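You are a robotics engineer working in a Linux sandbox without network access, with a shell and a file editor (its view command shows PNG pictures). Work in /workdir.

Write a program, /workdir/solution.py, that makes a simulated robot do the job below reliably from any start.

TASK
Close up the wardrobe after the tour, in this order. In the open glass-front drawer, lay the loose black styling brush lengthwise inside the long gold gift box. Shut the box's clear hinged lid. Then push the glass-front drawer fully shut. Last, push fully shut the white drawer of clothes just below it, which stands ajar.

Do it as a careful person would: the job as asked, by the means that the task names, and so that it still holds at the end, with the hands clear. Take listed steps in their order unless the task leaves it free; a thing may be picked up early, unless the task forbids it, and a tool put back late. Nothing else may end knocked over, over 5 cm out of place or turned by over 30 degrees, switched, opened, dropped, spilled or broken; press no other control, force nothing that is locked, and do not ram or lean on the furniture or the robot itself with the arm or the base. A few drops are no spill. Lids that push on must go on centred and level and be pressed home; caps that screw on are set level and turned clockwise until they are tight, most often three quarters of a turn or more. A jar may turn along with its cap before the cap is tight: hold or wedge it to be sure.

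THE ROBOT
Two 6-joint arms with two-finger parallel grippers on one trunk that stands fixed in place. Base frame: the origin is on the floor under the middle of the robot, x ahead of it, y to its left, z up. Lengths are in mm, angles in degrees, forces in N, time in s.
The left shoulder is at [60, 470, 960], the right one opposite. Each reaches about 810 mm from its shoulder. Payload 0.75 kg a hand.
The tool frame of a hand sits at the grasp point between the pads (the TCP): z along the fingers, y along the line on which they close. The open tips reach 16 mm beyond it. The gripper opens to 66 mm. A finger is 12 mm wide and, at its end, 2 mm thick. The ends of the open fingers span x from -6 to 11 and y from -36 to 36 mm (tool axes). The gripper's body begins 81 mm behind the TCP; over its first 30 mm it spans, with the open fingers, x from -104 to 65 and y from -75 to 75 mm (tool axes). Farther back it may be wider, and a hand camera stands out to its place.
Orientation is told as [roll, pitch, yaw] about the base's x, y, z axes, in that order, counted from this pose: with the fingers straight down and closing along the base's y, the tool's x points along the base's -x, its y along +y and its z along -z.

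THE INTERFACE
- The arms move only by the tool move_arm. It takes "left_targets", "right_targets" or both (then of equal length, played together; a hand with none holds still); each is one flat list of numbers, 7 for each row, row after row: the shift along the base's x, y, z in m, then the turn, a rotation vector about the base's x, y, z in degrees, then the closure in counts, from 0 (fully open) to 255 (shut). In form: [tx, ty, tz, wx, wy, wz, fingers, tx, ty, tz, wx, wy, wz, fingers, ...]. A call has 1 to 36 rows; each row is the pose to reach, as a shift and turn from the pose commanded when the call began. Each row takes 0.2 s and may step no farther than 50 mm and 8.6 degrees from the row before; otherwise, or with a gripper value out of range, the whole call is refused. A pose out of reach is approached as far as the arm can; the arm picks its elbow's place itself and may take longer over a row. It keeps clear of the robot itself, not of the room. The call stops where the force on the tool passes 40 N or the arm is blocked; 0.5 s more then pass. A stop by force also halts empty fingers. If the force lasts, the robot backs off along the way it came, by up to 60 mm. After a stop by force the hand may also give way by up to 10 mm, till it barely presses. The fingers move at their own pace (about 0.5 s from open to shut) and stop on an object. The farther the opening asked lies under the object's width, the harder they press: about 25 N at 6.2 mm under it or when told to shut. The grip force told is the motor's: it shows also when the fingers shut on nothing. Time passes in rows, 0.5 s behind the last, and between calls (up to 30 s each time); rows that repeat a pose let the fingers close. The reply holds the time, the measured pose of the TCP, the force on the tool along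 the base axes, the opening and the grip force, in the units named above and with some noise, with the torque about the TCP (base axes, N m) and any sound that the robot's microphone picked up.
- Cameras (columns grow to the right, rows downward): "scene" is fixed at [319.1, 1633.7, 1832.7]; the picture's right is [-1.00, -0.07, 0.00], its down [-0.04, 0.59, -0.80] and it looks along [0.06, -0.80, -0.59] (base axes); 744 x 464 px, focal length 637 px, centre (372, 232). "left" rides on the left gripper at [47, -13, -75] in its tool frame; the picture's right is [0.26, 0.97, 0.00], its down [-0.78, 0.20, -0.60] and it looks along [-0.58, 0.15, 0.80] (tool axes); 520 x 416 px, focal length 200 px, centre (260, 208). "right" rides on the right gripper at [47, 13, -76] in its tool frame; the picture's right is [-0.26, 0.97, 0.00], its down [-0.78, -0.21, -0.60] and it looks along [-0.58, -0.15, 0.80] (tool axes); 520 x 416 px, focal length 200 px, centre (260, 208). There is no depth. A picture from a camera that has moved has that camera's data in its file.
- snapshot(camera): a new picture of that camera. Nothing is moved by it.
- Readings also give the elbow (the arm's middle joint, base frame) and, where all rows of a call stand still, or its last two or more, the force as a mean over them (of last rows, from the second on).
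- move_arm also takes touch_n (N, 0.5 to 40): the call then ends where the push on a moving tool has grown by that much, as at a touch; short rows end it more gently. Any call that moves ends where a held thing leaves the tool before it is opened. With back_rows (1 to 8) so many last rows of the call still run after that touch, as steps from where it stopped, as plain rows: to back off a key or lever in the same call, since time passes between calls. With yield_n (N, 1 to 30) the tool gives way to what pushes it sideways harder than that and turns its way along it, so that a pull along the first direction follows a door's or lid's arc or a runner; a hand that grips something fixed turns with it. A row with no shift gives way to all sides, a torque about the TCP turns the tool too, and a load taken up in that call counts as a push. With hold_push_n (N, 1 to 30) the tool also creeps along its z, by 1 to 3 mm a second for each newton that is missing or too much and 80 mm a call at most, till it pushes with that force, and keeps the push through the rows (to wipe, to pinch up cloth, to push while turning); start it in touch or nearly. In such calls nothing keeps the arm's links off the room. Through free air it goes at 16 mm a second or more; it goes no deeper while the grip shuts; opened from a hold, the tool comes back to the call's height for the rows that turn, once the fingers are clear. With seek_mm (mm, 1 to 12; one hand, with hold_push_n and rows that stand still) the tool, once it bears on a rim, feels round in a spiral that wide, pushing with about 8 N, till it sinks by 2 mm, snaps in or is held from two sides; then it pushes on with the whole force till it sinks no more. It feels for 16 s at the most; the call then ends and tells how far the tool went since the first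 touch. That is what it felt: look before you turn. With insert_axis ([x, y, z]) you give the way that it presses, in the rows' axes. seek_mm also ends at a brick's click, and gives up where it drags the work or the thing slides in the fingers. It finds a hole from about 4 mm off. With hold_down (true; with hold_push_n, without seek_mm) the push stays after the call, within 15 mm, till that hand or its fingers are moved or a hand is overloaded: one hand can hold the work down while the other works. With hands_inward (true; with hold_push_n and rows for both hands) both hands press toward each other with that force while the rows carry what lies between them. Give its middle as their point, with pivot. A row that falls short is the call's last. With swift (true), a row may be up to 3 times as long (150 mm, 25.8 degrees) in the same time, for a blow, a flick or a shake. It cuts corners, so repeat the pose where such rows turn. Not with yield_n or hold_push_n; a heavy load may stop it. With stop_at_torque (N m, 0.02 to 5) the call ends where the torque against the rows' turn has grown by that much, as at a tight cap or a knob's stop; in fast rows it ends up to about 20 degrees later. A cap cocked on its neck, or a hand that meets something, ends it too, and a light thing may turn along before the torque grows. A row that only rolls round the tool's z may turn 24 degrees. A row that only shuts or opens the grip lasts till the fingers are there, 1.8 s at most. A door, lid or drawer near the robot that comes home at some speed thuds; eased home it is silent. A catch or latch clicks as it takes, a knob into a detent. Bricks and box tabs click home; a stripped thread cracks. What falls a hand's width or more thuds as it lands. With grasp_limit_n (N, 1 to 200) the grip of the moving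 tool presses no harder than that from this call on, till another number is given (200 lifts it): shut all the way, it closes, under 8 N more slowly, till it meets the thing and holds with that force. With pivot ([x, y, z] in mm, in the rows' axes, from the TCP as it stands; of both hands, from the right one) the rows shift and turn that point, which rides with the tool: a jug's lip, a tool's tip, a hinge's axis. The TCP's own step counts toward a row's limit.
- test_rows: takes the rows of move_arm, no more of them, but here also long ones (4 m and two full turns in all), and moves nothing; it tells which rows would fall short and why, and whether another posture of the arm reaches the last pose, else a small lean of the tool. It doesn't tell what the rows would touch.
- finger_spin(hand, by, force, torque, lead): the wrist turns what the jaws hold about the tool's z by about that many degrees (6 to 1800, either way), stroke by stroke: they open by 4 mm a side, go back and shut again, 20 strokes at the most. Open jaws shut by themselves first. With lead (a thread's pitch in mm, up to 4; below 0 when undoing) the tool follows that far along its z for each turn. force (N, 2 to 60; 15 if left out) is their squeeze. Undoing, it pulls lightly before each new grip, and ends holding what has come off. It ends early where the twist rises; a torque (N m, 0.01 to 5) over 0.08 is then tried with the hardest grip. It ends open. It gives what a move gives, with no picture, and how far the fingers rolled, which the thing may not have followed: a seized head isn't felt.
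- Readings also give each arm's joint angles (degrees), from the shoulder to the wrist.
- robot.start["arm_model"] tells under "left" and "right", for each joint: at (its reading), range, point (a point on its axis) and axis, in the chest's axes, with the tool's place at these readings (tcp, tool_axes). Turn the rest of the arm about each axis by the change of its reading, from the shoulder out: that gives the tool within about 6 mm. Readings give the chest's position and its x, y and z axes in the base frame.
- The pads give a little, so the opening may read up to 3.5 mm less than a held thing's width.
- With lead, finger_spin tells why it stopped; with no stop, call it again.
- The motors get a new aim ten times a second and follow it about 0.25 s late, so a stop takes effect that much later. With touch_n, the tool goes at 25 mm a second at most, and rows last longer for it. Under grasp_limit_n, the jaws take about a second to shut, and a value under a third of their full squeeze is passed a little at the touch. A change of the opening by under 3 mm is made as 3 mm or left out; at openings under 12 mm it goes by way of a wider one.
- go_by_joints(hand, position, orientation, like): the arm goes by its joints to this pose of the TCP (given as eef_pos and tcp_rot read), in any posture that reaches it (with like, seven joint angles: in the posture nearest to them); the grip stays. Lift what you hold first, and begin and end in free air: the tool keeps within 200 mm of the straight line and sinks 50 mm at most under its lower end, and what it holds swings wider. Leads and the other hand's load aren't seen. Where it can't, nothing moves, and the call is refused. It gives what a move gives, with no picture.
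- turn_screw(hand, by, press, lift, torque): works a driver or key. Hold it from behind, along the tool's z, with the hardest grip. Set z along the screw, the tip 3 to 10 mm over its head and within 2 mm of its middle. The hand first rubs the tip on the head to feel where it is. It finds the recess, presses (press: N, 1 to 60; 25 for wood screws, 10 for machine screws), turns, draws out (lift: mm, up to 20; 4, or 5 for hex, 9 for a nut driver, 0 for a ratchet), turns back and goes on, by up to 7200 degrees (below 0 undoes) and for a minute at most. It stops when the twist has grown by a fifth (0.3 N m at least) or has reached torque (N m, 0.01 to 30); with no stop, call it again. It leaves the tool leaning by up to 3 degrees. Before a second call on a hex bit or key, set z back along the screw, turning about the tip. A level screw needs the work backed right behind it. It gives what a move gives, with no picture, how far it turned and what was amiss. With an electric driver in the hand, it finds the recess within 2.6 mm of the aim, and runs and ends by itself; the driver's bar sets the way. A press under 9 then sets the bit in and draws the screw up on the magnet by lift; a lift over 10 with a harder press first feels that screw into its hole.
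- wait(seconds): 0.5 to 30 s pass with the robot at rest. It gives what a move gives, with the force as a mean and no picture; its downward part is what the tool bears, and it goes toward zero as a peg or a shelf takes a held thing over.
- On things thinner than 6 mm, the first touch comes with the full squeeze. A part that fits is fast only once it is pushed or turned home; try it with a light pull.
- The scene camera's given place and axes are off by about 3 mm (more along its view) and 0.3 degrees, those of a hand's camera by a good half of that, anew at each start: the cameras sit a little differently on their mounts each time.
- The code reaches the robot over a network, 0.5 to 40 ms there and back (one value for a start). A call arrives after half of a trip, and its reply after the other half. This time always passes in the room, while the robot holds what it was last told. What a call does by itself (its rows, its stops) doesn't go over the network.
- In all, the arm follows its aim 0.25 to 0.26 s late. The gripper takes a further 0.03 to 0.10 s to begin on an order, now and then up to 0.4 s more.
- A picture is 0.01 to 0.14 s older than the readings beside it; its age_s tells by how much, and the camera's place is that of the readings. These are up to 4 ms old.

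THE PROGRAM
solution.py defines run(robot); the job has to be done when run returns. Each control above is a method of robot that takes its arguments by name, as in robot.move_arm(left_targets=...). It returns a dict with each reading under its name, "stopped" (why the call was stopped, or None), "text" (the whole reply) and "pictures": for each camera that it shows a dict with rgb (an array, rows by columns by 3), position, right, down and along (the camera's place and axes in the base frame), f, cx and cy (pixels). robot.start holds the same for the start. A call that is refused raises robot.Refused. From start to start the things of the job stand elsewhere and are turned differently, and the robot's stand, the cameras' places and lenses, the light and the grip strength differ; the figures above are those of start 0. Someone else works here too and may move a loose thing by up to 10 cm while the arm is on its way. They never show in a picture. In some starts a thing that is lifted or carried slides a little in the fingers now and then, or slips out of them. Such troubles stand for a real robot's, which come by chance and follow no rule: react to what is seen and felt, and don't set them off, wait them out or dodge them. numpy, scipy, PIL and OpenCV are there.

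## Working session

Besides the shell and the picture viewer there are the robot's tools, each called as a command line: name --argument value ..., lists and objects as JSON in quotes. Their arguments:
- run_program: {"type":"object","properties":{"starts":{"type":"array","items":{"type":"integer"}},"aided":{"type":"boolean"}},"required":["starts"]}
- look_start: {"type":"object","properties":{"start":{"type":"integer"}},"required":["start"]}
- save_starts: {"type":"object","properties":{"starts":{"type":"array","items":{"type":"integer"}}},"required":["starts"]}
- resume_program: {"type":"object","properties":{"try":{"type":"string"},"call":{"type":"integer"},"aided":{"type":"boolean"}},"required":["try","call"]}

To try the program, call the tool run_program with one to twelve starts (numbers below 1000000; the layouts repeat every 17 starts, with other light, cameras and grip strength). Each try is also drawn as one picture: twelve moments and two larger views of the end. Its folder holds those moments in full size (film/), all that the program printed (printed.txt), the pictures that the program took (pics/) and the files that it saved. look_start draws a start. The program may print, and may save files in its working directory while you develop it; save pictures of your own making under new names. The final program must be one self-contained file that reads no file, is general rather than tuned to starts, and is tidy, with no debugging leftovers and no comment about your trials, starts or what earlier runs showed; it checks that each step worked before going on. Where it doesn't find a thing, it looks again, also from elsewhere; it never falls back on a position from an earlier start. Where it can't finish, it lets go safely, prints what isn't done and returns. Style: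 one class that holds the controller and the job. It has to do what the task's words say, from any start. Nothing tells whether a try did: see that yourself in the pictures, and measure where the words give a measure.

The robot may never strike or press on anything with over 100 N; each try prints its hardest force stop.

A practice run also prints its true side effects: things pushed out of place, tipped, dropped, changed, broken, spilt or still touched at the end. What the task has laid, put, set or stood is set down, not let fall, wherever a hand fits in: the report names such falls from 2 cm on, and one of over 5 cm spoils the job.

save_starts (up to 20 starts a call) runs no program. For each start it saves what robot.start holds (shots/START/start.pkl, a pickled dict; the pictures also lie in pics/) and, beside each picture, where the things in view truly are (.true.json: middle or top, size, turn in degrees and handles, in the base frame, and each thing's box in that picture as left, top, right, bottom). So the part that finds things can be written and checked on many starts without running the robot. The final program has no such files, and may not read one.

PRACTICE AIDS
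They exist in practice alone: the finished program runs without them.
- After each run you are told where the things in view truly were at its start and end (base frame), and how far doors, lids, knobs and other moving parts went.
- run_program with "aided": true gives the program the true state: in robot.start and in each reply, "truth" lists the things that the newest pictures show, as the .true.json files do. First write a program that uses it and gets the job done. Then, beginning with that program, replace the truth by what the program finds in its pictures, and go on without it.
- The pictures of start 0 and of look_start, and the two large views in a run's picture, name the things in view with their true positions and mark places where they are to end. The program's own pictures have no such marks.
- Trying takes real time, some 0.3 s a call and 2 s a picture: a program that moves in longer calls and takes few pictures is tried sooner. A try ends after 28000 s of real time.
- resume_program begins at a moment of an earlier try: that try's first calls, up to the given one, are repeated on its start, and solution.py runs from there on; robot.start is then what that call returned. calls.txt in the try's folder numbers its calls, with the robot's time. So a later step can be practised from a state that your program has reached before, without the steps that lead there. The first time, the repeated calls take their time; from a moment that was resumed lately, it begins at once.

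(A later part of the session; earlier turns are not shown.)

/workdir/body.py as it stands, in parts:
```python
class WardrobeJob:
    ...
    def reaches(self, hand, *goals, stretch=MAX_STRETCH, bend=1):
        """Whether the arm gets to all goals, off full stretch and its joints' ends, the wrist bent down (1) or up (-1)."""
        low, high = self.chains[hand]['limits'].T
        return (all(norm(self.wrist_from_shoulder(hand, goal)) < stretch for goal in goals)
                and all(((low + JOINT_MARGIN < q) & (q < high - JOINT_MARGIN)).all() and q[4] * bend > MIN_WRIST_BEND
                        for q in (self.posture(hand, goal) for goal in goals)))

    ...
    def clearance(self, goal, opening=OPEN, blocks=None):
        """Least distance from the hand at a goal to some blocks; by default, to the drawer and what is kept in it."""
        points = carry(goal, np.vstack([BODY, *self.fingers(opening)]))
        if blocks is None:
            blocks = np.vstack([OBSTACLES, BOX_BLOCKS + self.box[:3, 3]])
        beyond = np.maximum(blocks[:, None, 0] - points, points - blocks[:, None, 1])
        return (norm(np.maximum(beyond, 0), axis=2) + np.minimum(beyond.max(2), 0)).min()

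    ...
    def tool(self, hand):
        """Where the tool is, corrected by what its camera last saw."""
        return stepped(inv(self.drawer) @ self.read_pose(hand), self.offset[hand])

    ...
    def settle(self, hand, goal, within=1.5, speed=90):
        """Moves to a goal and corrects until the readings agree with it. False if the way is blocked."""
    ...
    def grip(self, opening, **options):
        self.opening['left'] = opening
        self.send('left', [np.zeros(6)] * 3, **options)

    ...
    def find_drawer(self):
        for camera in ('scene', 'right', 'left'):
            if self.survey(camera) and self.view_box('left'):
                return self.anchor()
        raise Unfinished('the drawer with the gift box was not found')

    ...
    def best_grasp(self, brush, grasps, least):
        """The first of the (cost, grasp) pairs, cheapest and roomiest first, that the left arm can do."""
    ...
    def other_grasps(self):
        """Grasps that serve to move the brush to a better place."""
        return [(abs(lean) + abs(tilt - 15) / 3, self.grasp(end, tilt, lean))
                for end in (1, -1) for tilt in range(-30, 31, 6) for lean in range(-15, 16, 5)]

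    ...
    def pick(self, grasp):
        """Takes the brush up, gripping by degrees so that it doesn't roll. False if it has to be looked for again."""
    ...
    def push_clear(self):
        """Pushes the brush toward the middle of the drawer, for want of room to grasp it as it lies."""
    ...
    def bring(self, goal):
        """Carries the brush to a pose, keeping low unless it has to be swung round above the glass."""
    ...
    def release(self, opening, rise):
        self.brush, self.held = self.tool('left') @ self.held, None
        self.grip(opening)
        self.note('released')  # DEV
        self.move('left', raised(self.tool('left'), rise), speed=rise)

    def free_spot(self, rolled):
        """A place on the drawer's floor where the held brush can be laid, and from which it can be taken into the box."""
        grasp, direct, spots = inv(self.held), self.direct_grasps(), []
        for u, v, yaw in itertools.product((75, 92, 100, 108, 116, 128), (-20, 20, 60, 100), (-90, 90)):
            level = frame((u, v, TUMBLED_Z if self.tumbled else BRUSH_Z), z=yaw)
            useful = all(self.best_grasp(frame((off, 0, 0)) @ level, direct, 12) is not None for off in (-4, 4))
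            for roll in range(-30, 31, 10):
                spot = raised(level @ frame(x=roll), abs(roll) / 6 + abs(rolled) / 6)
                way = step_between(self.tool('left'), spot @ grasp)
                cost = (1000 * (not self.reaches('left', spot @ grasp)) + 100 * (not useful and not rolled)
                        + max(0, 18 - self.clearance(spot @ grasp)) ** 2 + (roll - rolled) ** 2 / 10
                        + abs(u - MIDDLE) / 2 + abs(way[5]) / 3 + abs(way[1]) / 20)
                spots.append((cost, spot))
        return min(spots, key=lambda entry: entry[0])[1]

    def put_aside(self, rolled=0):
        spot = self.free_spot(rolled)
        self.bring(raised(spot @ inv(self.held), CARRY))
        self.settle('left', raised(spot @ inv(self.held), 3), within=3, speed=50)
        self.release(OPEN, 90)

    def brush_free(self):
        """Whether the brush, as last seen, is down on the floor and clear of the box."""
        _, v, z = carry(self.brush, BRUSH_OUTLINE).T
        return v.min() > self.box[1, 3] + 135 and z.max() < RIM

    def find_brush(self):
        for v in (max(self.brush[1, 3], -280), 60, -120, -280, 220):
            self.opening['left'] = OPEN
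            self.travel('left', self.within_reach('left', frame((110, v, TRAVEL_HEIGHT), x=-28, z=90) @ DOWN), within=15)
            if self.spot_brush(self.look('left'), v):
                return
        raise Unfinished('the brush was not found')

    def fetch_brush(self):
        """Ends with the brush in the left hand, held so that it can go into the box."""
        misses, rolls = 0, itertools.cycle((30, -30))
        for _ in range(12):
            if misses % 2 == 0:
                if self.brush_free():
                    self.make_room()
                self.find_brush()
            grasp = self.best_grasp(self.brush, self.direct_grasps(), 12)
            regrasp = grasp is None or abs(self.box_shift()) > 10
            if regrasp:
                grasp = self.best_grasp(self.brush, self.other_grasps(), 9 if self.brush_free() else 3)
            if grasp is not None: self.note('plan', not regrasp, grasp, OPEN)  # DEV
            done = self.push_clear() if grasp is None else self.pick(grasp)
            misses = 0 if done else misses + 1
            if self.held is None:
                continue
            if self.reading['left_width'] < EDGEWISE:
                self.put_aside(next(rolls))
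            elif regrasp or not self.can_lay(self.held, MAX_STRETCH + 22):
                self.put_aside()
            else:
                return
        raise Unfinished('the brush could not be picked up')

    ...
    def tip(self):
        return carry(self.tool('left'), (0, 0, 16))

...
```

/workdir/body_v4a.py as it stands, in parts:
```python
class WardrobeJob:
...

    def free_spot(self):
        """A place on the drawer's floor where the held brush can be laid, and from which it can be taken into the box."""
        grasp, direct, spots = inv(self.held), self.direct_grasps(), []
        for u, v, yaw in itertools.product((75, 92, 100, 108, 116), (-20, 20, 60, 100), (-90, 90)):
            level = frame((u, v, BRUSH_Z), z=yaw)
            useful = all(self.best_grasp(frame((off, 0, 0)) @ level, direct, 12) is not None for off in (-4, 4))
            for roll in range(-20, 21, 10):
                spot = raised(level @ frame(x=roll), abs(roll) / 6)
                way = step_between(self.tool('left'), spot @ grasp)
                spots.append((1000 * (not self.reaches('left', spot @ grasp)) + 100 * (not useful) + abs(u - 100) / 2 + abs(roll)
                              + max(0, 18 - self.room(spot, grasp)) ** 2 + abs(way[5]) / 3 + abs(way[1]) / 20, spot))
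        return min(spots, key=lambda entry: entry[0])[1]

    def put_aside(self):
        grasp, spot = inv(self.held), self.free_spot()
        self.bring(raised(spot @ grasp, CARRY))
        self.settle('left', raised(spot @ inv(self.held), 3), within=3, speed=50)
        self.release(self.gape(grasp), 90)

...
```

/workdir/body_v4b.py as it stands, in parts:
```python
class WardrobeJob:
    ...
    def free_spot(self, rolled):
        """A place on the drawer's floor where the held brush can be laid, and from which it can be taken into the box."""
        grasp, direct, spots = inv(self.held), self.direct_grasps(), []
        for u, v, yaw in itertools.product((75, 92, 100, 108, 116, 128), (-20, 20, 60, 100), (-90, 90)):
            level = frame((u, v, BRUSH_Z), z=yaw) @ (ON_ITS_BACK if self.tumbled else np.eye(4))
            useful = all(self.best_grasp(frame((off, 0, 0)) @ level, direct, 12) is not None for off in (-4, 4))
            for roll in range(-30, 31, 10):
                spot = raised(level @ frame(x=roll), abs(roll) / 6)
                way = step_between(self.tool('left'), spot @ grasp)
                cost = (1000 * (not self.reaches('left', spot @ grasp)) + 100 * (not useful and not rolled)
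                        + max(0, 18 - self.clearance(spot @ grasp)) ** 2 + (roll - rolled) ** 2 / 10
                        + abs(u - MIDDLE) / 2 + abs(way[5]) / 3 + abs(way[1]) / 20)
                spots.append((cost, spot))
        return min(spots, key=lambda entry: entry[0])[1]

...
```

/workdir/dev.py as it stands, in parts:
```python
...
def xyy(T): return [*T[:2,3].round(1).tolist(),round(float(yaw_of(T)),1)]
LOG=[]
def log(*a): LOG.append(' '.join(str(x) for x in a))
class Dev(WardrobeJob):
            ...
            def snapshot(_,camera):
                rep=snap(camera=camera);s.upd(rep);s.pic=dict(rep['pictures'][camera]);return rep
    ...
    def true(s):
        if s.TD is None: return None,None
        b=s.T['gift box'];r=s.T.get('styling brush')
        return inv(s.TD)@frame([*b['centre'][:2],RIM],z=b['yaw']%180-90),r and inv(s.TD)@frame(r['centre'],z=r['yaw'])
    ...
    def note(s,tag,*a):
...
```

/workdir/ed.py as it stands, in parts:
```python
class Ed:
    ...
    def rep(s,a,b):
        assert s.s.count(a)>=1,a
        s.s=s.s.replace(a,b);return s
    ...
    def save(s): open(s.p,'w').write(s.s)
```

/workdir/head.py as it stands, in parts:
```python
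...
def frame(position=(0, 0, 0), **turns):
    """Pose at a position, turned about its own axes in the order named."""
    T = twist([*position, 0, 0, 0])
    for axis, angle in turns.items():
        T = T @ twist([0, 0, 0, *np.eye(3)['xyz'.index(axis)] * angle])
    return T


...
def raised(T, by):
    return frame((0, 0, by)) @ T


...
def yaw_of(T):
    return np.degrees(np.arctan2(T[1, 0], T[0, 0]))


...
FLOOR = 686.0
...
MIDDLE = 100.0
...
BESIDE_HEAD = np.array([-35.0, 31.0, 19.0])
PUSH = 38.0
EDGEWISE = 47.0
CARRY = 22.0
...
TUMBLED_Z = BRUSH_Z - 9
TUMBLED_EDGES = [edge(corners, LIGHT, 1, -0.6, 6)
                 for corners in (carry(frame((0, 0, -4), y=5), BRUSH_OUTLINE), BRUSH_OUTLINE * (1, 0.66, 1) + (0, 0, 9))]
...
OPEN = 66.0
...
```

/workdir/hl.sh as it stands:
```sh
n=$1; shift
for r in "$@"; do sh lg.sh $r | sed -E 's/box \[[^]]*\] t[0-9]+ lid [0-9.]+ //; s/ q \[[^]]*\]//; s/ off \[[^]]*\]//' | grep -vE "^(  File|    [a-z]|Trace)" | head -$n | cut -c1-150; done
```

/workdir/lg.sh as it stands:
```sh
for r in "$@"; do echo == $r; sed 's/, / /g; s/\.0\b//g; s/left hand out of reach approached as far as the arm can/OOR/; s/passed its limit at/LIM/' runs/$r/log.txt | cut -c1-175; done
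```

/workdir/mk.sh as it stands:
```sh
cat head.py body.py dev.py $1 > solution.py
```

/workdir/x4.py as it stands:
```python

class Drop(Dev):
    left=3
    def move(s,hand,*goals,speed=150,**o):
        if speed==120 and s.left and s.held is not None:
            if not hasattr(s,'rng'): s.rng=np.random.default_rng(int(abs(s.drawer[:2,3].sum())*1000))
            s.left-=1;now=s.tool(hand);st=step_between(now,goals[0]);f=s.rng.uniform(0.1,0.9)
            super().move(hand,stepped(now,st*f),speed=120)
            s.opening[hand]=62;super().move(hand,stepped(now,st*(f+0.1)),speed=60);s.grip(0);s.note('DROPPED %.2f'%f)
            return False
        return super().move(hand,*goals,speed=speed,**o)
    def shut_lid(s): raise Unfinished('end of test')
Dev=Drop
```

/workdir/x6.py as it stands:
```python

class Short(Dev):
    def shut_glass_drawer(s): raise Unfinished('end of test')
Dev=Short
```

```bash
cd /workdir && cat ed.py && cat > x7.py <<'EOF'

def run(robot):
    j=Dev(robot);h='left'
    def tilt():
        j.robot.snapshot(camera='left');return j.T['styling brush']['tilt']
    try:
        j.find_drawer();j.find_brush();j.push_clear()
        for roll in (20,-20,35,-35,45,-45):
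            j.find_brush()
            g=j.best_grasp(j.brush,j.other_grasps(),5)
            if g is None: j.push_clear();continue
            if not j.pick(g): continue
            t0=tilt();w=j.reading['left_width'];grasp=inv(j.held)
            sp=[raised(frame((u,v,TUMBLED_Z),z=yaw_of(j.brush)+d,x=roll),8) for u in range(50,150,5) for v in(40,100) for d in (0,)]
            s=max(sp,key=lambda s:j.clearance(s@grasp)-1000*(not j.reaches(h,s@grasp)))
            c=j.clearance(s@grasp)
            if c<0: print('roll',roll,'room',round(c));j.put_aside();continue
            j.bring(raised(s@grasp,CARRY));j.settle(h,raised(s@grasp,3),within=3,speed=50);t1=tilt();z=j.T['styling brush']['centre'][2]
            j.held=None;j.grip(OPEN);t2=tilt();T=j.tool(h)@frame((0,0,-40));j.move(h,T,raised(T,50),speed=60);t3=tilt()
            print('roll',roll,'u',s[0,3],'room',round(c),'w',w,t0,t1,'z',z,t2,t3)
            if t3<10 or t3>150: break
    except Exception as e: print(repr(e));log(traceback.format_exc()[-600:])
    open('log.txt','w').write('\n'.join(LOG))
EOF
sh mk.sh x7.py
```

```text
class Ed:
    def __init__(s,p): s.p=p;s.s=open(p).read()
    def rep(s,a,b):
        assert s.s.count(a)>=1,a
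        s.s=s.s.replace(a,b);return s
    def block(s,a,b,new):
        i=s.s.index(a);k=s.s.index(b,i);s.s=s.s[:i]+new+s.s[k:];return s
    def save(s): open(s.p,'w').write(s.s)
```

resume_program --try "024_start36" --call 75 --aided true

```text
start 36: the program ran to its end; ended at 221 s after 116 calls; force stops 2, the hardest at 40 N; side effects: none; picture: runs/034_start36/film.png
truly, at the start (base frame, mm): styling brush middle [335.0, 258.0, 705.0], turned 132.0 degrees; gift box middle [356.0, -124.0, 717.0], turned -85.0 degrees; gift box lid middle [419.0, -119.0, 794.0], turned to 110.0 degrees (shut 0.0, open 130.0); glass-front drawer middle [544.0, 228.0, 709.0], slid to 360.0 (shut 0.0, open 420.0); mascara tube middle [346.0, 3.0, 694.0], turned -84.0 degrees; headphones middle [618.0, -112.0, 722.0], turned -85.0 degrees; battery case middle [514.0, 90.0, 728.0], turned -84.0 degrees; rolled socks middle [692.0, 292.0, 905.0], turned -84.0 degrees; rolled belt middle [718.0, 113.0, 899.0], turned -85.0 degrees; microphone case middle [528.0, 437.0, 781.0], turned -81.0 degrees
truly, at the end (base frame, mm): styling brush middle [397.0, 281.0, 705.0], turned 91.0 degrees; gift box middle [388.0, -120.0, 717.0], turned -85.0 degrees; gift box lid middle [466.0, -115.0, 786.0], turned to 130.0 degrees (shut 0.0, open 130.0); glass-front drawer middle [544.0, 228.0, 709.0], slid to 359.8 (shut 0.0, open 420.0); sweater drawer middle [775.0, 249.0, 523.0], slid to 90.0 (shut 0.0, open 420.0); microphone case middle [528.0, 437.0, 781.0], turned -81.0 degrees; memory card case middle [397.0, 496.0, 708.0], turned -85.0 degrees; battery case middle [514.0, 90.0, 728.0], turned -84.0 degrees; ring light case middle [597.0, 449.0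, 723.0], turned -85.0 degrees; mascara tube middle [347.0, 3.0, 694.0], turned -84.0 degrees; filter wallet middle [295.0, 580.0, 689.0], turned -85.0 degrees; rolled socks middle [692.0, 292.0, 905.0], turned -84.0 degrees; rolled socks middle [682.0, 401.0, 905.0], turned -91.0 degrees; camera middle [676.0, 140.0, 730.0], turned -75.0 degrees; power bank middle [389.0, 633.0, 728.0], turned -85.0 degrees; rolled belt middle [718.0, 113.0, 899.0], turned -85.0 degrees
truly, parts that move: gift box lid turns from 0 (shut) to 130 (open) degrees: 110 at the start, 110 to 130 on the way, 130 at the end; glass-front drawer slides from 0 (shut) to 420 (open) mm: 360 at the start, 359.8 to 360 on the way, 359.8 at the end; sweater drawer slides from 0 (shut) to 420 (open) mm: 90 at the start, 90 to 90 on the way, 90 at the end
roll 20 u 50.0 room 3 w 33.3 76 55 z 718.0 58 58
roll 35 room -8
roll -35 u 145.0 room 3 w 54.2 0 29 z 713.0 0 0
```

```bash
cd /workdir && sh hl.sh 60 034_start36 | tail -n +8
```

```text
  > pushed 123.6 [98.8 77.6 726.1] F [3 -1.1 2.1] w 65.5 brush [74.6 134.6 98.8 710] t58
LIE 0.44 0.47
  6 l brush z889 sc 0.79 gl 0.059 sh 0.67 [70.3 116.1 103.2] true [74.6 134.6 98.8] z 696 p 0 r -0 tz 710 t58
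  7 l brush z833 sc 0.67 gl 0.030 sh 0.63 [68.5 114.6 103.3] true [74.6 134.6 98.8] z 696 p 0 r -0 tz 710 t58
  8 l brush z755 sc 0.71 gl 0.000 sh 0.52 [68.6 115 103.1] true [74.6 134.6 98.8] z 696 p 0 r -0 tz 710 t58
  > before grip 139.4 [74.8 97.1 708.9] F [-9.4 3.1 8.8] w 65.5 brush [74.6 134.6 98.8 710] t58
  > lifted 144.7 [73.7 97.8 734.5] F [10.5 -5.6 -13.1] w 33.3 brush [71.7 135.8 100.8 741] t76
  9 held sh 0.31 w 33.3 [1.7 1.9 3.5 -1.2 -0.7 1.4]
 10 held sh 0.36 w 33.3 [-3.9 -1.4 -3 0.5 -0.2 0.9]
LIE 0.46 0.48
 11 l brush z888 sc 0.67 gl 0.060 sh 0.59 [49.8 41.7 104.8] true [53.8 61.1 100.8] z 696 p -0 r 0 tz 710 t58
 12 l brush z830 sc 0.48 gl 0.022 sh 0.53 [48.6 42.8 103.4] true [53.8 61.1 100.8] z 696 p 0 r 0 tz 710 t58
 13 l brush z761 sc 0.58 gl 0.001 sh 0.51 [48.3 42.5 103.1] true [53.8 61.1 100.8] z 696 p -0 r 0 tz 710 t58
  !! 166.8 left [315.3 246.5 713.3] [-1.6 -0.5 4.2] row 2 (left hand):  LIM 40 N (the r []
  !! 168.6 left [316.2 246.1 713.6] [5 -6.6 3.1] row 2 (left hand):  LIM 40 N (the r []
 14 l brush z883 sc 0.71 gl 0.059 sh 0.77 [47.1 34.2 105.3] true [50.7 59.4 104.8] 
 15 l brush z840 sc 0.54 gl 0.026 sh 0.68 [46.3 36.5 107] true [50.7 59.4 104.8] 
 16 l brush z761 sc 0.75 gl 0.005 sh 0.63 [46.8 36.5 107.3] true [50.7 59.4 104.8] 
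 17 l brush z716 sc 0.56 gl 0.005 sh 0.57 [47.8 36.7 107.5] true [50.7 59.4 104.8] 
  > before grip 181.6 [54.9 15.3 716.5] F [-9.7 8 7.2] w 66 brush [50.7 59.4 104.8 705] t0
  > lifted 186.1 [53.4 17.3 734.6] F [10.7 -10.9 -12.7] w 51.7 brush [47.9 61.7 104.8 724] t1
 18 held sh 0.63 w 51.7 [-1.1 0.2 0.8 -2.7 1 -0]
 19 held sh 0.56 w 51.7 [-0.2 0.6 0.2 2.7 0.2 0.3]
  > released 192.1 [93.1 76.8 719.3] F [-7.4 5.9 5] w 65.7 brush [100.4 120.1 86.8 705] t0
 20 l brush z888 sc 0.94 gl 0.057 sh 0.97 [96.6 97.3 88] true [100.4 120.1 86.8] 
 21 l brush z843 sc 0.92 gl 0.028 sh 0.98 [95.9 101.5 87.6] true [100.4 120.1 86.8] 
 22 l brush z761 sc 0.93 gl 0.000 sh 0.93 [96.7 101.4 87.6] true [100.4 120.1 86.8] 
 23 l brush z717 sc 0.84 gl 0.000 sh 0.83 [97.3 101.4 87.6] true [100.4 120.1 86.8] 
  > before grip 207.2 [97 84.3 716.2] F [-8.8 3.9 7.8] w 65.7 brush [100.4 120.1 86.8 705] t0
  > lifted 211.2 [94.9 84.5 735.8] F [9.1 -2.7 -12.4] w 54.2 brush [98.4 120.3 85.8 725] t0
 24 held sh 0.98 w 54.2 [-0.1 -0.1 0.5 1.1 0.2 -0.3]
  !! 213.3 left [392.1 269.6 737.8] [3.8 -1.6 3.8]  ['OOR: row 5 (row 5: joint 4 at its end (1 is at the should']
 25 held sh 0.96 w 54.2 [0.2 -0.3 -0.4 -1.2 0.6 0.1]
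  !! 214.2 left [392.7 268.9 735.3] [1.1 -0.9 5.1]  ['OOR: row 1 (row 1: joint 4 at its end (1 is at the should']
  !! 214.9 left [393.7 268 733.1] [0.1 -1.5 5.8]  ['OOR: row 1 (row 1: joint 4 at its end (1 is at the should']
  !! 215.7 left [394.2 268.1 730.6] [-1.9 1.5 7.1]  ['OOR: row 1 (row 1: joint 4 at its end (1 is at the should']
  !! 216.4 left [394.3 268.2 728.7] [-4.5 1.5 8.1]  ['OOR: row 1 (row 1: joint 4 at its end (1 is at the should']
  !! 217.2 left [395.6 268 727.6] [-6.1 1.9 7.7]  ['OOR: row 1 (row 1: joint 4 at its end (1 is at the should']
```

```bash
cd /workdir && cat > x7.py <<'EOF'

def run(robot):
    global MIDDLE
    j=Dev(robot);h='left'
    def tilt():
        j.robot.snapshot(camera='left');return j.T['styling brush']['tilt'],xyy(j.true()[1])
    try:
        j.find_drawer()
        for z,m in ((28,300),(19,-300),(33,300),(28,-300),(19,300),(33,-300)):
            BESIDE_HEAD[2]=z;MIDDLE=m
            j.find_brush();side=j.brush_edges is TUMBLED_EDGES[1];ok=j.push_clear();t=tilt();print(z,m,side,ok,t)
            if t[0]<10 or t[0]>150: break
    except Exception as e: print(repr(e));log(traceback.format_exc()[-600:])
    open('log.txt','w').write('\n'.join(LOG))
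EOF
sh mk.sh x7.py
```

```text
(no output)
```

resume_program --try "024_start36" --call 75 --aided true

```text
start 36: the program ran to its end; ended at 125 s after 19 calls; force stops 0; side effects: none; picture: runs/035_start36/film.png
truly, at the start (base frame, mm): styling brush middle [335.0, 258.0, 705.0], turned 132.0 degrees; gift box middle [356.0, -124.0, 717.0], turned -85.0 degrees; gift box lid middle [419.0, -119.0, 794.0], turned to 110.0 degrees (shut 0.0, open 130.0); glass-front drawer middle [544.0, 228.0, 709.0], slid to 360.0 (shut 0.0, open 420.0); mascara tube middle [346.0, 3.0, 694.0], turned -84.0 degrees; headphones middle [618.0, -112.0, 722.0], turned -85.0 degrees; battery case middle [514.0, 90.0, 728.0], turned -84.0 degrees; rolled socks middle [692.0, 292.0, 905.0], turned -84.0 degrees; rolled belt middle [718.0, 113.0, 899.0], turned -85.0 degrees; microphone case middle [528.0, 437.0, 781.0], turned -81.0 degrees
truly, at the end (base frame, mm): styling brush middle [323.0, 342.0, 710.0], turned 102.0 degrees; gift box middle [388.0, -120.0, 717.0], turned -85.0 degrees; gift box lid middle [466.0, -115.0, 786.0], turned to 130.0 degrees (shut 0.0, open 130.0); glass-front drawer middle [544.0, 228.0, 709.0], slid to 360.0 (shut 0.0, open 420.0); sweater drawer middle [775.0, 249.0, 523.0], slid to 90.0 (shut 0.0, open 420.0); microphone case middle [528.0, 437.0, 781.0], turned -81.0 degrees; memory card case middle [397.0, 496.0, 708.0], turned -85.0 degrees; ring light case middle [597.0, 449.0, 723.0], turned -85.0 degrees; filter wallet middle [295.0, 580.0, 689.0], turned -85.0 degrees; rolled socks middle [682.0, 401.0, 905.0], turned -91.0 degrees; battery case middle [514.0, 90.0, 728.0], turned -84.0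 degrees; rolled socks middle [692.0, 292.0, 905.0], turned -84.0 degrees; power bank middle [389.0, 633.0, 728.0], turned -85.0 degrees; rolled socks middle [672.0, 511.0, 905.0], turned -98.0 degrees; mascara tube middle [346.0, 3.0, 694.0], turned -84.0 degrees; rolled belt middle [718.0, 113.0, 899.0], turned -85.0 degrees
truly, parts that move: gift box lid turns from 0 (shut) to 130 (open) degrees: 110 at the start, 110 to 130 on the way, 130 at the end; glass-front drawer slides from 0 (shut) to 420 (open) mm: 360 at the start, 360 to 360 on the way, 360 at the end; sweater drawer slides from 0 (shut) to 420 (open) mm: 90 at the start, 90 to 90 on the way, 90 at the end
28 300 False True (58, [72.5, 133.7, 96.8])
Unfinished('the hand does not fit round the brush')
```

```bash
cd /workdir && cat > x7.py <<'EOF'

def run(robot):
    j=Dev(robot);h='left'
    def tilt():
        j.robot.snapshot(camera='left');return j.T['styling brush']['tilt'],round(j.true()[1][0,3])
    try:
        j.find_drawer();j.find_brush();j.push_clear()
        for way,mode in ((1,'wipe'),(-1,'push'),(-1,'wipe'),(1,'push')):
            j.find_brush()
            g=j.best_grasp(j.brush,j.other_grasps(),5)
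            if g is None: j.push_clear();continue
            if not j.pick(g): print('miss',tilt());continue
            w=j.reading['left_width']
            spot=j.free_spot(0);j.bring(raised(spot@inv(j.held),CARRY));j.settle(h,raised(spot@inv(j.held),3),within=3,speed=50)
            j.release(OPEN,55);t0=tilt()
            T=j.tool(h);top=raised(T,FLOOR+60-j.tip()[2])
            if mode=='wipe':
                j.grip(14);j.move(h,raised(top,-25),touch_n=8);z=j.tip()[2]-FLOOR;t1=tilt()
                j.move(h,frame((way*30,0,0))@j.tool(h),speed=20,hold_push_n=6)
            else:
                j.settle(h,raised(top,-24),speed=40);z=j.tip()[2]-FLOOR;t1=tilt();j.move(h,frame((way*35,0,-24))@top,speed=40)
            t2=tilt();z2=j.tip()[2]-FLOOR;j.move(h,raised(j.tool(h),60),speed=60);t3=tilt()
            print(way,mode,'w',w,t0,'z %.0f'%z,t1,t2,'z %.0f'%z2,t3)
            if t3[0]<10 or t3[0]>150: break
    except Exception as e: print(repr(e));log(traceback.format_exc()[-600:])
    open('log.txt','w').write('\n'.join(LOG))
EOF
sh mk.sh x7.py
```

```text
(no output)
```

resume_program --try "024_start36" --call 75 --aided true

```text
start 36: the program ran to its end; ended at 157 s after 47 calls; force stops 0; side effects: none; picture: runs/036_start36/film.png
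truly, at the start (base frame, mm): styling brush middle [335.0, 258.0, 705.0], turned 132.0 degrees; gift box middle [356.0, -124.0, 717.0], turned -85.0 degrees; gift box lid middle [419.0, -119.0, 794.0], turned to 110.0 degrees (shut 0.0, open 130.0); glass-front drawer middle [544.0, 228.0, 709.0], slid to 360.0 (shut 0.0, open 420.0); mascara tube middle [346.0, 3.0, 694.0], turned -84.0 degrees; headphones middle [618.0, -112.0, 722.0], turned -85.0 degrees; battery case middle [514.0, 90.0, 728.0], turned -84.0 degrees; rolled socks middle [692.0, 292.0, 905.0], turned -84.0 degrees; rolled belt middle [718.0, 113.0, 899.0], turned -85.0 degrees; microphone case middle [528.0, 437.0, 781.0], turned -81.0 degrees
truly, at the end (base frame, mm): styling brush middle [376.0, 338.0, 705.0], turned 97.0 degrees; gift box middle [388.0, -120.0, 717.0], turned -85.0 degrees; gift box lid middle [466.0, -115.0, 786.0], turned to 130.0 degrees (shut 0.0, open 130.0); glass-front drawer middle [544.0, 228.0, 709.0], slid to 360.0 (shut 0.0, open 420.0); sweater drawer middle [775.0, 249.0, 523.0], slid to 90.0 (shut 0.0, open 420.0); microphone case middle [528.0, 437.0, 781.0], turned -81.0 degrees; memory card case middle [397.0, 496.0, 708.0], turned -85.0 degrees; ring light case middle [597.0, 449.0, 723.0], turned -85.0 degrees; battery case middle [514.0, 90.0, 728.0], turned -84.0 degrees; filter wallet middle [295.0, 580.0, 689.0], turned -85.0 degrees; rolled socks middle [682.0, 401.0, 905.0], turned -91.0 degrees; rolled socks middle [692.0, 292.0, 905.0], turned -84.0 degrees; power bank middle [389.0, 633.0, 728.0], turned -85.0 degrees; mascara tube middle [346.0, 3.0, 694.0], turned -84.0 degrees; rolled socks middle [672.0, 511.0, 905.0], turned -98.0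 degrees; camera middle [675.0, 140.0, 730.0], turned -75.0 degrees
truly, parts that move: gift box lid turns from 0 (shut) to 130 (open) degrees: 110 at the start, 110 to 130 on the way, 130 at the end; glass-front drawer slides from 0 (shut) to 420 (open) mm: 360 at the start, 360 to 360 on the way, 360 at the end; sweater drawer slides from 0 (shut) to 420 (open) mm: 90 at the start, 90 to 90 on the way, 90 at the end
1 wipe w 34.6 (58, 115) z 52 (58, 115) (0, 125) z 44 (0, 125)
```

```bash
cd /workdir && python - <<'EOF'
from ed import Ed
e=Ed('body.py')
e.rep("def free_spot(self, rolled):","def free_spot(self):")
e.rep("abs(roll) / 6 + abs(rolled) / 6)","abs(roll) / 6)")
e.rep("100 * (not useful and not rolled)","100 * (not useful)")
e.rep("(roll - rolled) ** 2 / 10","roll ** 2 / 10")
e.rep("""    def put_aside(self, rolled=0):
        spot = self.free_spot(rolled)""","""    def put_aside(self):
        spot = self.free_spot()""")
e.rep("""    def brush_free(self):""","""    def roll_over(self, way):
        \"\"\"Puts down a brush that is held on its edge, and rolls it flat with a stroke across its top.\"\"\"
        hand = 'left'
        self.put_aside()
        self.grip(14)
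        over = raised(self.tool(hand), FLOOR + 62 - self.tip()[2])
        self.move(hand, over, speed=60)
        self.move(hand, raised(over, -27), touch_n=8)
        self.move(hand, frame((30 * way, 0, 0)) @ self.tool(hand), speed=20, hold_push_n=6)
        self.note('stroked')  # DEV
        self.move(hand, raised(self.tool(hand), 60), speed=60)

    def brush_free(self):""")
e.rep("misses, rolls = 0, itertools.cycle((30, -30))","misses, ways = 0, itertools.cycle((-1, 1))")
e.rep("self.put_aside(next(rolls))","self.roll_over(next(ways))")
e.save()
EOF
sh mk.sh x6.py
```

```text
(no output)
```

resume_program --try "024_start36" --call 75 --aided true

```text
start 36: the program ran to its end; ended at 274 s after 131 calls; force stops 0; side effects: none; picture: runs/037_start36/film.png
truly, at the start (base frame, mm): styling brush middle [335.0, 258.0, 705.0], turned 132.0 degrees; gift box middle [356.0, -124.0, 717.0], turned -85.0 degrees; gift box lid middle [419.0, -119.0, 794.0], turned to 110.0 degrees (shut 0.0, open 130.0); glass-front drawer middle [544.0, 228.0, 709.0], slid to 360.0 (shut 0.0, open 420.0); mascara tube middle [346.0, 3.0, 694.0], turned -84.0 degrees; headphones middle [618.0, -112.0, 722.0], turned -85.0 degrees; battery case middle [514.0, 90.0, 728.0], turned -84.0 degrees; rolled socks middle [692.0, 292.0, 905.0], turned -84.0 degrees; rolled belt middle [718.0, 113.0, 899.0], turned -85.0 degrees; microphone case middle [528.0, 437.0, 781.0], turned -81.0 degrees
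truly, at the end (base frame, mm): styling brush middle [387.0, -119.0, 725.0], turned -85.0 degrees; gift box middle [384.0, -120.0, 717.0], turned -85.0 degrees; gift box lid middle [383.0, -122.0, 749.0], turned to -0.0 degrees (shut 0.0, open 130.0); glass-front drawer middle [544.0, 228.0, 709.0], slid to 360.0 (shut 0.0, open 420.0); mascara tube middle [346.0, 3.0, 694.0], turned -84.0 degrees; headphones middle [618.0, -112.0, 722.0], turned -85.0 degrees; battery case middle [514.0, 90.0, 728.0], turned -84.0 degrees; memory card case middle [397.0, 496.0, 708.0], turned -85.0 degrees; microphone case middle [528.0, 437.0, 781.0], turned -81.0 degrees; rolled socks middle [672.0, 511.0, 905.0], turned -98.0 degrees; rolled socks middle [682.0, 401.0, 905.0], turned -91.0 degrees; ring light case middle [597.0, 449.0, 723.0], turned -85.0 degrees; rolled belt middle [718.0, 113.0, 899.0], turned -85.0 degrees; rolled socks middle [692.0, 292.0, 905.0], turned -84.0 degrees
truly, parts that move: gift box lid turns from 0 (shut) to 130 (open) degrees: 110 at the start, -0 to 130 on the way, -0 at the end; glass-front drawer slides from 0 (shut) to 420 (open) mm: 360 at the start, 360 to 360 on the way, 360 at the end; sweater drawer slides from 0 (shut) to 420 (open) mm: 90 at the start, 90 to 90 on the way, 90 at the end
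Stopped: end of test. Not done: shutting the glass-front drawer, shutting the white drawer.
PLAN direct push end -1.0 x -36 tilt -12 lean 15 room 17
PLAN direct False end -1.0 x -20 tilt -6 lean 10 room 10
PLAN direct True end 1.0 x -26 tilt 25 lean 6 room 12
PLAN direct True end 1.0 x -26 tilt 25 lean 3 room 18
```

```bash
cd /workdir && sh hl.sh 200 037_start36 | grep -E "PLAN|lifted|released|stroked|!!|SEATED"; cp body.py body_v5a.py; cp head.py head_v5a.py; sh mk.sh x4.py
```

```text
PLAN direct push end -1 x -36 tilt -12 lean 15 room 17
PLAN direct False end -1 x -20 tilt -6 lean 10 room 10
  > lifted 147.7 [71.6 103.7 727.9] F [10.5 -4.8 -12.1] w 33.8 brush [66.9 138.3 98.8 729] t74
  > released 152.8 [105.7 82.8 713.4] F [-9.9 7.5 4.8] w 65.8 brush [111.2 117.1 92.8 710] t58
  !! 158.6 left [359.5 310.4 753.2] [1.2 -0.5 0.2] row 1 (left hand):  changed by as much as was asked []
  > stroked 160.7 [75.1 84.1 737.1] F [9.2 -6.2 -4.6] w 13.9 brush [112.1 116 91.8 710] t58
PLAN direct True end 1 x -26 tilt 25 lean 6 room 12
  > lifted 185.5 [112 73.6 730.8] F [9.3 -8.3 -11.4] w 46.5 brush [107.3 118.5 92.8 735] t58
  > released 190.1 [100 65.6 707.1] F [-9.5 9.4 6.4] w 65.7 brush [95.5 110.5 87.8 710] t58
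  !! 195.8 left [353.3 298.8 749.9] [1.9 -2 -3.6] row 1 (left hand):  changed by as much as was asked []
  > stroked 197.9 [131.3 69.2 737.2] F [-10.7 8.8 4.6] w 13.9 brush [104.7 111.7 95.8 705] t0
PLAN direct True end 1 x -26 tilt 25 lean 3 room 18
  > lifted 224.3 [101.2 66 734.9] F [9.2 -7.8 -13.2] w 52.1 brush [101 115.1 95.8 724] t1
  > released 243.4 [94.6 -309.2 747.3] F [-11 19.8 4.2] w 59.1 brush [96.1 -331.4 -90.2 725] t0
SEATED sh 0.65 [[2 100 -10] [3 -98 -14]]
  !! 270.2 right [362.7 -123.9 760.6] [1.4 -3.7 20.5]  ['heard: click']
```

run_program --starts '[25,17,3,8]' --aided true

```text
start 25: the program ran to its end; ended at 74 s after 63 calls; force stops 0; side effects: none; picture: runs/038_start25/film.png
truly, at the start (base frame, mm): styling brush middle [322.0, 278.0, 705.0], turned -94.0 degrees; gift box middle [326.0, -100.0, 717.0], turned -88.0 degrees; gift box lid middle [389.0, -98.0, 794.0], turned to 110.0 degrees (shut 0.0, open 130.0); glass-front drawer middle [531.0, 243.0, 709.0], slid to 360.0 (shut 0.0, open 420.0); mascara tube middle [323.0, 27.0, 694.0], turned -87.0 degrees; microphone case middle [524.0, 453.0, 781.0], turned -84.0 degrees; battery case middle [494.0, 106.0, 728.0], turned -87.0 degrees; headphones middle [589.0, -100.0, 722.0], turned -88.0 degrees; memory card case middle [396.0, 517.0, 708.0], turned -88.0 degrees; ring light case middle [594.0, 461.0, 723.0], turned -88.0 degrees; rolled socks middle [791.0, 304.0, 905.0], turned -59.0 degrees; rolled socks middle [787.0, 414.0, 905.0], turned -66.0 degrees; camera middle [658.0, 148.0, 730.0], turned -78.0 degrees; rolled socks middle [782.0, 524.0, 905.0], turned -73.0 degrees
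truly, at the end (base frame, mm): styling brush middle [373.0, -71.0, 740.0], turned -87.0 degrees; gift box middle [358.0, -99.0, 717.0], turned -88.0 degrees; gift box lid middle [436.0, -97.0, 786.0], turned to 130.0 degrees (shut 0.0, open 130.0); glass-front drawer middle [531.0, 243.0, 709.0], slid to 360.0 (shut 0.0, open 420.0); sweater drawer middle [762.0, 253.0, 523.0], slid to 90.0 (shut 0.0, open 420.0); mascara tube middle [323.0, 27.0, 694.0], turned -87.0 degrees; battery case middle [495.0, 106.0, 728.0], turned -87.0 degrees; headphones middle [589.0, -100.0, 722.0], turned -88.0 degrees; plug charger middle [714.0, 1.0, 698.0], turned -58.0 degrees; camera middle [658.0, 148.0, 730.0], turned -78.0 degrees; folded sweater middle [671.0, -9.0, 570.0], turned -88.0 degrees
truly, parts that move: gift box lid turns from 0 (shut) to 130 (open) degrees: 110 at the start, 110 to 130 on the way, 130 at the end; glass-front drawer slides from 0 (shut) to 420 (open) mm: 360 at the start, 360 to 360 on the way, 360 at the end; sweater drawer slides from 0 (shut) to 420 (open) mm: 90 at the start, 90 to 90 on the way, 90 at the end
Stopped: the hand does not fit round the brush. Not done: laying the brush in the gift box, shutting the box's lid, shutting the glass-front drawer, shutting the white drawer.
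PLAN direct True end 1.0 x -26 tilt 30 lean 9 room 18
PLAN direct True end 1.0 x -26 tilt 25 lean 6 room 17

start 17: the program ran to its end; ended at 53 s after 45 calls; force stops 0; side effects: none; picture: runs/038_start17/film.png
truly, at the start (base frame, mm): styling brush middle [409.0, 519.0, 705.0], turned -105.0 degrees; gift box middle [347.0, 149.0, 717.0], turned -95.0 degrees; gift box lid middle [410.0, 142.0, 794.0], turned to 110.0 degrees (shut 0.0, open 130.0); glass-front drawer middle [596.0, 461.0, 709.0], slid to 360.0 (shut 0.0, open 420.0); sweater drawer middle [827.0, 440.0, 523.0], slid to 90.0 (shut 0.0, open 420.0); mascara tube middle [361.0, 276.0, 694.0], turned -94.0 degrees; battery case middle [542.0, 330.0, 728.0], turned -94.0 degrees; headphones middle [607.0, 114.0, 722.0], turned -95.0 degrees
truly, at the end (base frame, mm): styling brush middle [388.0, 145.0, 725.0], turned -98.0 degrees; gift box middle [379.0, 146.0, 717.0], turned -94.0 degrees; gift box lid middle [456.0, 139.0, 786.0], turned to 130.0 degrees (shut 0.0, open 130.0); glass-front drawer middle [596.0, 461.0, 709.0], slid to 360.0 (shut 0.0, open 420.0); sweater drawer middle [827.0, 440.0, 523.0], slid to 90.0 (shut 0.0, open 420.0); mascara tube middle [361.0, 276.0, 694.0], turned -94.0 degrees; headphones middle [607.0, 114.0, 722.0], turned -95.0 degrees; battery case middle [542.0, 330.0, 728.0], turned -94.0 degrees; camera middle [709.0, 350.0, 730.0], turned -85.0 degrees; shoe wax lid middle [670.0, -510.0, 867.0], turned -95.0 degrees; tin of shoe wax middle [670.0, -510.0, 860.0], turned -95.0 degrees
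truly, parts that move: gift box lid turns from 0 (shut) to 130 (open) degrees: 110 at the start, 110 to 130 on the way, 130 at the end; glass-front drawer slides from 0 (shut) to 420 (open) mm: 360 at the start, 360 to 360 on the way, 360 at the end; sweater drawer slides from 0 (shut) to 420 (open) mm: 90 at the start, 90 to 90 on the way, 90 at the end
Stopped: end of test. Not done: shutting the box's lid, shutting the glass-front drawer, shutting the white drawer.
PLAN direct True end 1.0 x -26 tilt 25 lean -0 room 19

start 3: the program ran to its end; ended at 239 s after 229 calls; force stops 0; side effects: none; picture: runs/038_start3/film.png
truly, at the start (base frame, mm): styling brush middle [359.0, 315.0, 705.0], turned 109.0 degrees; gift box middle [322.0, -130.0, 717.0], turned -88.0 degrees; gift box lid middle [385.0, -128.0, 794.0], turned to 110.0 degrees (shut 0.0, open 130.0); glass-front drawer middle [528.0, 212.0, 709.0], slid to 360.0 (shut 0.0, open 420.0); mascara tube middle [319.0, -2.0, 694.0], turned -87.0 degrees; battery case middle [491.0, 76.0, 728.0], turned -87.0 degrees; rolled socks middle [679.0, 269.0, 905.0], turned -87.0 degrees; rolled belt middle [696.0, 89.0, 899.0], turned -88.0 degrees; microphone case middle [522.0, 422.0, 781.0], turned -84.0 degrees; rolled socks middle [674.0, 378.0, 905.0], turned -94.0 degrees
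truly, at the end (base frame, mm): styling brush middle [357.0, -129.0, 725.0], turned -88.0 degrees; gift box middle [355.0, -128.0, 717.0], turned -88.0 degrees; gift box lid middle [433.0, -126.0, 786.0], turned to 130.0 degrees (shut 0.0, open 130.0); glass-front drawer middle [528.0, 212.0, 709.0], slid to 360.0 (shut 0.0, open 420.0); sweater drawer middle [759.0, 222.0, 523.0], slid to 90.0 (shut 0.0, open 420.0); mascara tube middle [319.0, -2.0, 694.0], turned -87.0 degrees; headphones middle [585.0, -131.0, 722.0], turned -88.0 degrees; battery case middle [491.0, 76.0, 728.0], turned -87.0 degrees; rolled belt middle [696.0, 89.0, 899.0], turned -88.0 degrees; plug charger middle [711.0, -30.0, 698.0], turned -58.0 degrees; camera middle [654.0, 117.0, 730.0], turned -78.0 degrees; wristwatch middle [784.0, -107.0, 885.0], turned 2.0 degrees
truly, parts that move: gift box lid turns from 0 (shut) to 130 (open) degrees: 110 at the start, 110 to 130 on the way, 130 at the end; glass-front drawer slides from 0 (shut) to 420 (open) mm: 360 at the start, 360 to 360 on the way, 360 at the end; sweater drawer slides from 0 (shut) to 420 (open) mm: 90 at the start, 90 to 90 on the way, 90 at the end
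Stopped: end of test. Not done: shutting the box's lid, shutting the glass-front drawer, shutting the white drawer.
PLAN direct False end -1.0 x -16 tilt 24 lean -0 room 13
PLAN direct True end 1.0 x -26 tilt 25 lean -0 room 20
PLAN direct False end 1.0 x -24 tilt 12 lean -5 room 22
PLAN direct True end 1.0 x -26 tilt 30 lean -3 room 15
PLAN direct False end 1.0 x -24 tilt 12 lean -5 room 19
PLAN direct True end 1.0 x -26 tilt 25 lean -0 room 19
PLAN direct True end 1.0 x -26 tilt 30 lean -3 room 15

start 8: the program ran to its end; ended at 171 s after 137 calls; force stops 0; side effects: none; picture: runs/038_start8/film.png
truly, at the start (base frame, mm): styling brush middle [322.0, 278.0, 705.0], turned -94.0 degrees; gift box middle [326.0, -100.0, 717.0], turned -87.0 degrees; gift box lid middle [389.0, -98.0, 794.0], turned to 110.0 degrees (shut 0.0, open 130.0); glass-front drawer middle [531.0, 243.0, 709.0], slid to 360.0 (shut 0.0, open 420.0); mascara tube middle [323.0, 28.0, 694.0], turned -86.0 degrees; headphones middle [589.0, -100.0, 722.0], turned -87.0 degrees; battery case middle [494.0, 106.0, 728.0], turned -86.0 degrees; microphone case middle [524.0, 453.0, 781.0], turned -83.0 degrees; memory card case middle [396.0, 517.0, 708.0], turned -87.0 degrees
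truly, at the end (base frame, mm): styling brush middle [338.0, -26.0, 743.0], turned 112.0 degrees; gift box middle [353.0, -98.0, 717.0], turned -88.0 degrees; gift box lid middle [431.0, -96.0, 786.0], turned to 130.0 degrees (shut 0.0, open 130.0); glass-front drawer middle [531.0, 243.0, 709.0], slid to 360.0 (shut 0.0, open 420.0); sweater drawer middle [762.0, 253.0, 523.0], slid to 90.0 (shut 0.0, open 420.0); mascara tube middle [323.0, 28.0, 694.0], turned -86.0 degrees; battery case middle [494.0, 106.0, 728.0], turned -86.0 degrees; headphones middle [589.0, -100.0, 722.0], turned -87.0 degrees; camera middle [658.0, 148.0, 730.0], turned -77.0 degrees; plug charger middle [714.0, 1.0, 698.0], turned -57.0 degrees; wristwatch middle [788.0, -76.0, 885.0], turned 3.0 degrees; folded sweater middle [671.0, -9.0, 570.0], turned -87.0 degrees
truly, parts that move: gift box lid turns from 0 (shut) to 130 (open) degrees: 110 at the start, 110 to 130 on the way, 130 at the end; glass-front drawer slides from 0 (shut) to 420 (open) mm: 360 at the start, 360 to 360 on the way, 360 at the end; sweater drawer slides from 0 (shut) to 420 (open) mm: 90 at the start, 90 to 90 on the way, 90 at the end
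Stopped: the hand does not fit round the brush. Not done: laying the brush in the gift box, shutting the box's lid, shutting the glass-front drawer, shutting the white drawer.
PLAN direct True end 1.0 x -26 tilt 25 lean 9 room 17
PLAN direct False end -1.0 x -17 tilt 18 lean 15 room 11
PLAN direct True end 1.0 x -26 tilt 25 lean -3 room 23
PLAN direct True end -1.0 x -16 tilt 30 lean 3 room 20
PLAN direct push end -1.0 x 27 tilt 24 lean 5 room 10
```

```bash
cd /workdir && sed -i 's/^EDGEWISE = 47.0/EDGEWISE = 48.5/' head.py && sed -i 's/itertools.cycle((-1, 1))/itertools.cycle((1, -1))/' body.py; sh hl.sh 200 038_start25 | tail -14;  sh hl.sh 200 038_start8 | grep -vE "held| box z7" | tail -42; ls runs/038_start25/*.pkl | tail -1;  ls runs/038_start8/*.pkl | tail -1
```

```text
  8 l brush z851 sc 0.79 gl 0.022 sh 0.93 [68.4 64.6 -101.4] true [75.1 44.5 -96.6] 
  9 l brush z760 sc 0.67 gl 0.000 sh 0.95 [74.6 -5.5 -102.8] true [96.3 -16.5 -96.6] 
PLAN direct True end 1 x -26 tilt 25 lean 6 room 17
 10 l brush z856 sc 0.83 gl 0.024 sh 0.98 [97.6 -18.9 -101] true [99.9 -26.7 -96.6] 
 11 l brush z758 sc 0.77 gl 0.000 sh 0.89 [96.7 -19.6 -100.9] true [99.9 -26.7 -96.6] 
 12 l brush z712 sc 0.66 gl 0.000 sh 0.82 [95.9 -20.2 -100.8] true [99.9 -26.7 -96.6] 
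  > before grip 57.9 [100.8 5.7 717.1] F [2.9 -1.8 -8.9] w 66.1 brush [99.9 -26.7 -96.6 705] t0
  > lifted 62.1 [102.2 4.7 738.5] F [10.3 -6.4 -15.1] w 52.1 brush [97.8 -27.6 -97.6 727] t0
 13 held sh 0.94 w 52.1 [-0 -2.7 -0.4 0.3 0.9 -1.1]
 14 held sh 0.89 w 52.1 [0.3 0.3 0.1 0.7 0.2 -0]
 15 l box z885 sc 0.35 gl 0.050 sh 0.90 [95.3 -337 -0.8] true [93.8 -333.7 -0.6] ends 13
SEATED sh 0.60 [[12 121 17] [19 -74 -13]]
LIE 0.43 0.65
 16 l brush z890 sc 0.65 gl 0.053 sh 0.73 [107.6 -297.4 -90.4] true [110.1 -306.4 -89.6] z 739 p 22 r -0 tz 740 t20
  4 r box z879 sc 0.70 gl 0.001 sh 0.97 [62.2 -333.1 -0.1] true [61.8 -333.3 0.4] ends 15
  > after push 27.8 [130.8 -332.9 755.1] F [-12.2 -13.5 3.2] w 66 brush [75.1 44.5 -96.6 705] t0
  6 l box z887 sc 0.41 gl 0.068 sh 0.98 [89.2 -333.7 -1.1] true [88.9 -332.5 -0.6] ends 18
  7 l brush z904 sc 0.82 gl 0.056 sh 0.84 [73.2 63 -99.8] true [75.1 44.5 -96.6] 
PLAN direct True end 1 x -26 tilt 25 lean 9 room 17
  8 l brush z850 sc 0.86 gl 0.027 sh 0.94 [69.1 61.2 -101.6] true [75.1 44.5 -96.6] 
  9 l brush z759 sc 0.27 gl 0.000 sh 0.89 [132.6 87 -102.6] true [141.1 86.5 -95.6] 
PLAN direct False end -1 x -17 tilt 18 lean 15 room 11
 10 l brush z839 sc 0.91 gl 0.002 sh 0.89 [133.3 86.6 -102.6] true [141.1 86.5 -95.6] 
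 11 l brush z759 sc 0.86 gl 0.000 sh 0.67 [133.2 85.7 -102.5] true [141.1 86.5 -95.6] 
 12 l brush z717 sc 0.82 gl 0.000 sh 0.78 [133.4 85.3 -102.5] true [141.1 86.5 -95.6] 
  > before grip 61.9 [134.7 102.5 716.2] F [-8 7.5 6.8] w 66 brush [141.1 86.5 -95.6 705] t0
  > lifted 66.2 [133.1 103.9 734.2] F [9.3 -6.1 -14] w 52 brush [138.2 87.7 -95.6 723] t1
  > released 71.7 [110.1 116.1 720.1] F [-6.5 4.4 6.1] w 66 brush [113.5 94.8 -83.6 705] t0
 15 l brush z895 sc 0.84 gl 0.053 sh 0.91 [110 111 -87.4] true [113.5 94.8 -83.6] 
PLAN direct True end 1 x -26 tilt 25 lean -3 room 23
 16 l brush z852 sc 0.88 gl 0.022 sh 0.91 [109 106.7 -89.2] true [113.5 94.8 -83.6] 
 17 l brush z760 sc 0.80 gl 0.000 sh 0.91 [108.5 105.3 -89.2] true [113.5 94.8 -83.6] 
 18 l brush z714 sc 0.72 gl 0.000 sh 0.89 [108.2 104.1 -89.1] true [113.5 94.8 -83.6] 
  > before grip 89.5 [107.8 129.4 716.2] F [-3.1 1 -9.7] w 66 brush [113.5 94.8 -83.6 705] t0
  > lifted 93.5 [105.7 128.5 736.5] F [10.6 -2 -16.1] w 52.8 brush [110.4 93 -84.6 725] t1
 21 l box z883 sc 0.41 gl 0.061 sh 0.93 [88.7 -334.2 -1.3] true [88.9 -332.5 -0.6] ends 15
SEATED sh 0.13 [[20 -129 -17] [19 69 -19]]
LIE 0.74 0.81
 22 l brush z890 sc 0.81 gl 0.060 sh 0.87 [114.5 -146.3 -95.7] true [102.1 -152.9 -87.6] z 726 p -17 r 0 tz 729 t18
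PLAN direct True end -1 x -16 tilt 30 lean 3 room 20
 23 l brush z861 sc 0.99 gl 0.017 sh 0.97 [114.6 -146 -95.6] true [102.1 -152.9 -87.6] z 729 p -16 r 0 tz 729 t18
 24 l brush z780 sc 1.00 gl 0.000 sh 1.00 [113.6 -147.3 -95.6] true [102.1 -152.9 -87.6] z 726 p -14 r 0 tz 729 t18
 25 l brush z734 sc 1.00 gl 0.000 sh 1.00 [112.8 -148.5 -95.7] true [102.1 -152.9 -87.6] z 725 p -12 r 0 tz 729 t18
  > before grip 124.2 [113.4 -130.2 732.2] F [-10.7 17.4 5.4] w 66 brush [102.1 -152.9 -87.6 729] t18
  > lifted 128.8 [111.6 -131.4 798.3] F [-1.6 2.2 -9.8] w 53.6 brush [98.1 -153.7 -87.6 795] t17
 28 l box z882 sc 0.40 gl 0.058 sh 0.91 [88.2 -334 -1.2] true [88.9 -332.5 -0.6] ends 14
SEATED sh 0.94 [[8 85 -11] [23 -112 -16]]
LIE 0.50 0.51
 29 l brush z896 sc 0.51 gl 0.059 sh 0.63 [100.9 -249.8 92.4] true [97.4 -255.8 94.4] z 748 p -18 r -1 tz 744 t14
PLAN direct push end -1 x 27 tilt 24 lean 5 room 10
 30 l brush z906 sc 1.00 gl 0.063 sh 0.94 [96.6 -248.9 91.6] true [97.4 -255.8 94.4] z 747 p -19 r -0 tz 744 t14
 31 l brush z816 sc 0.69 gl 0.005 sh 1.00 [96.1 -250.3 91.5] true [97.4 -255.8 94.4] z 749 p -20 r -0 tz 744 t14
 32 l brush z774 sc 0.56 gl 0.000 sh 1.00 [95.9 -251 91.4] true [97.4 -255.8 94.4] z 749 p -22 r -0 tz 744 t14
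  > pushed 168 [62.4 -231.9 776.3] F [-9.5 15.7 1.4] w 36.8 brush [77.2 -259.9 109.4 743] t13
LIE 0.42 0.48
 33 l brush z899 sc 0.48 gl 0.064 sh 0.48 [56.4 -338.7 -100.2] true [77.2 -259.9 109.4] z 743 p 30 r -0 tz 743 t13
runs/038_start25/p016.pkl
runs/038_start8/p033.pkl
```

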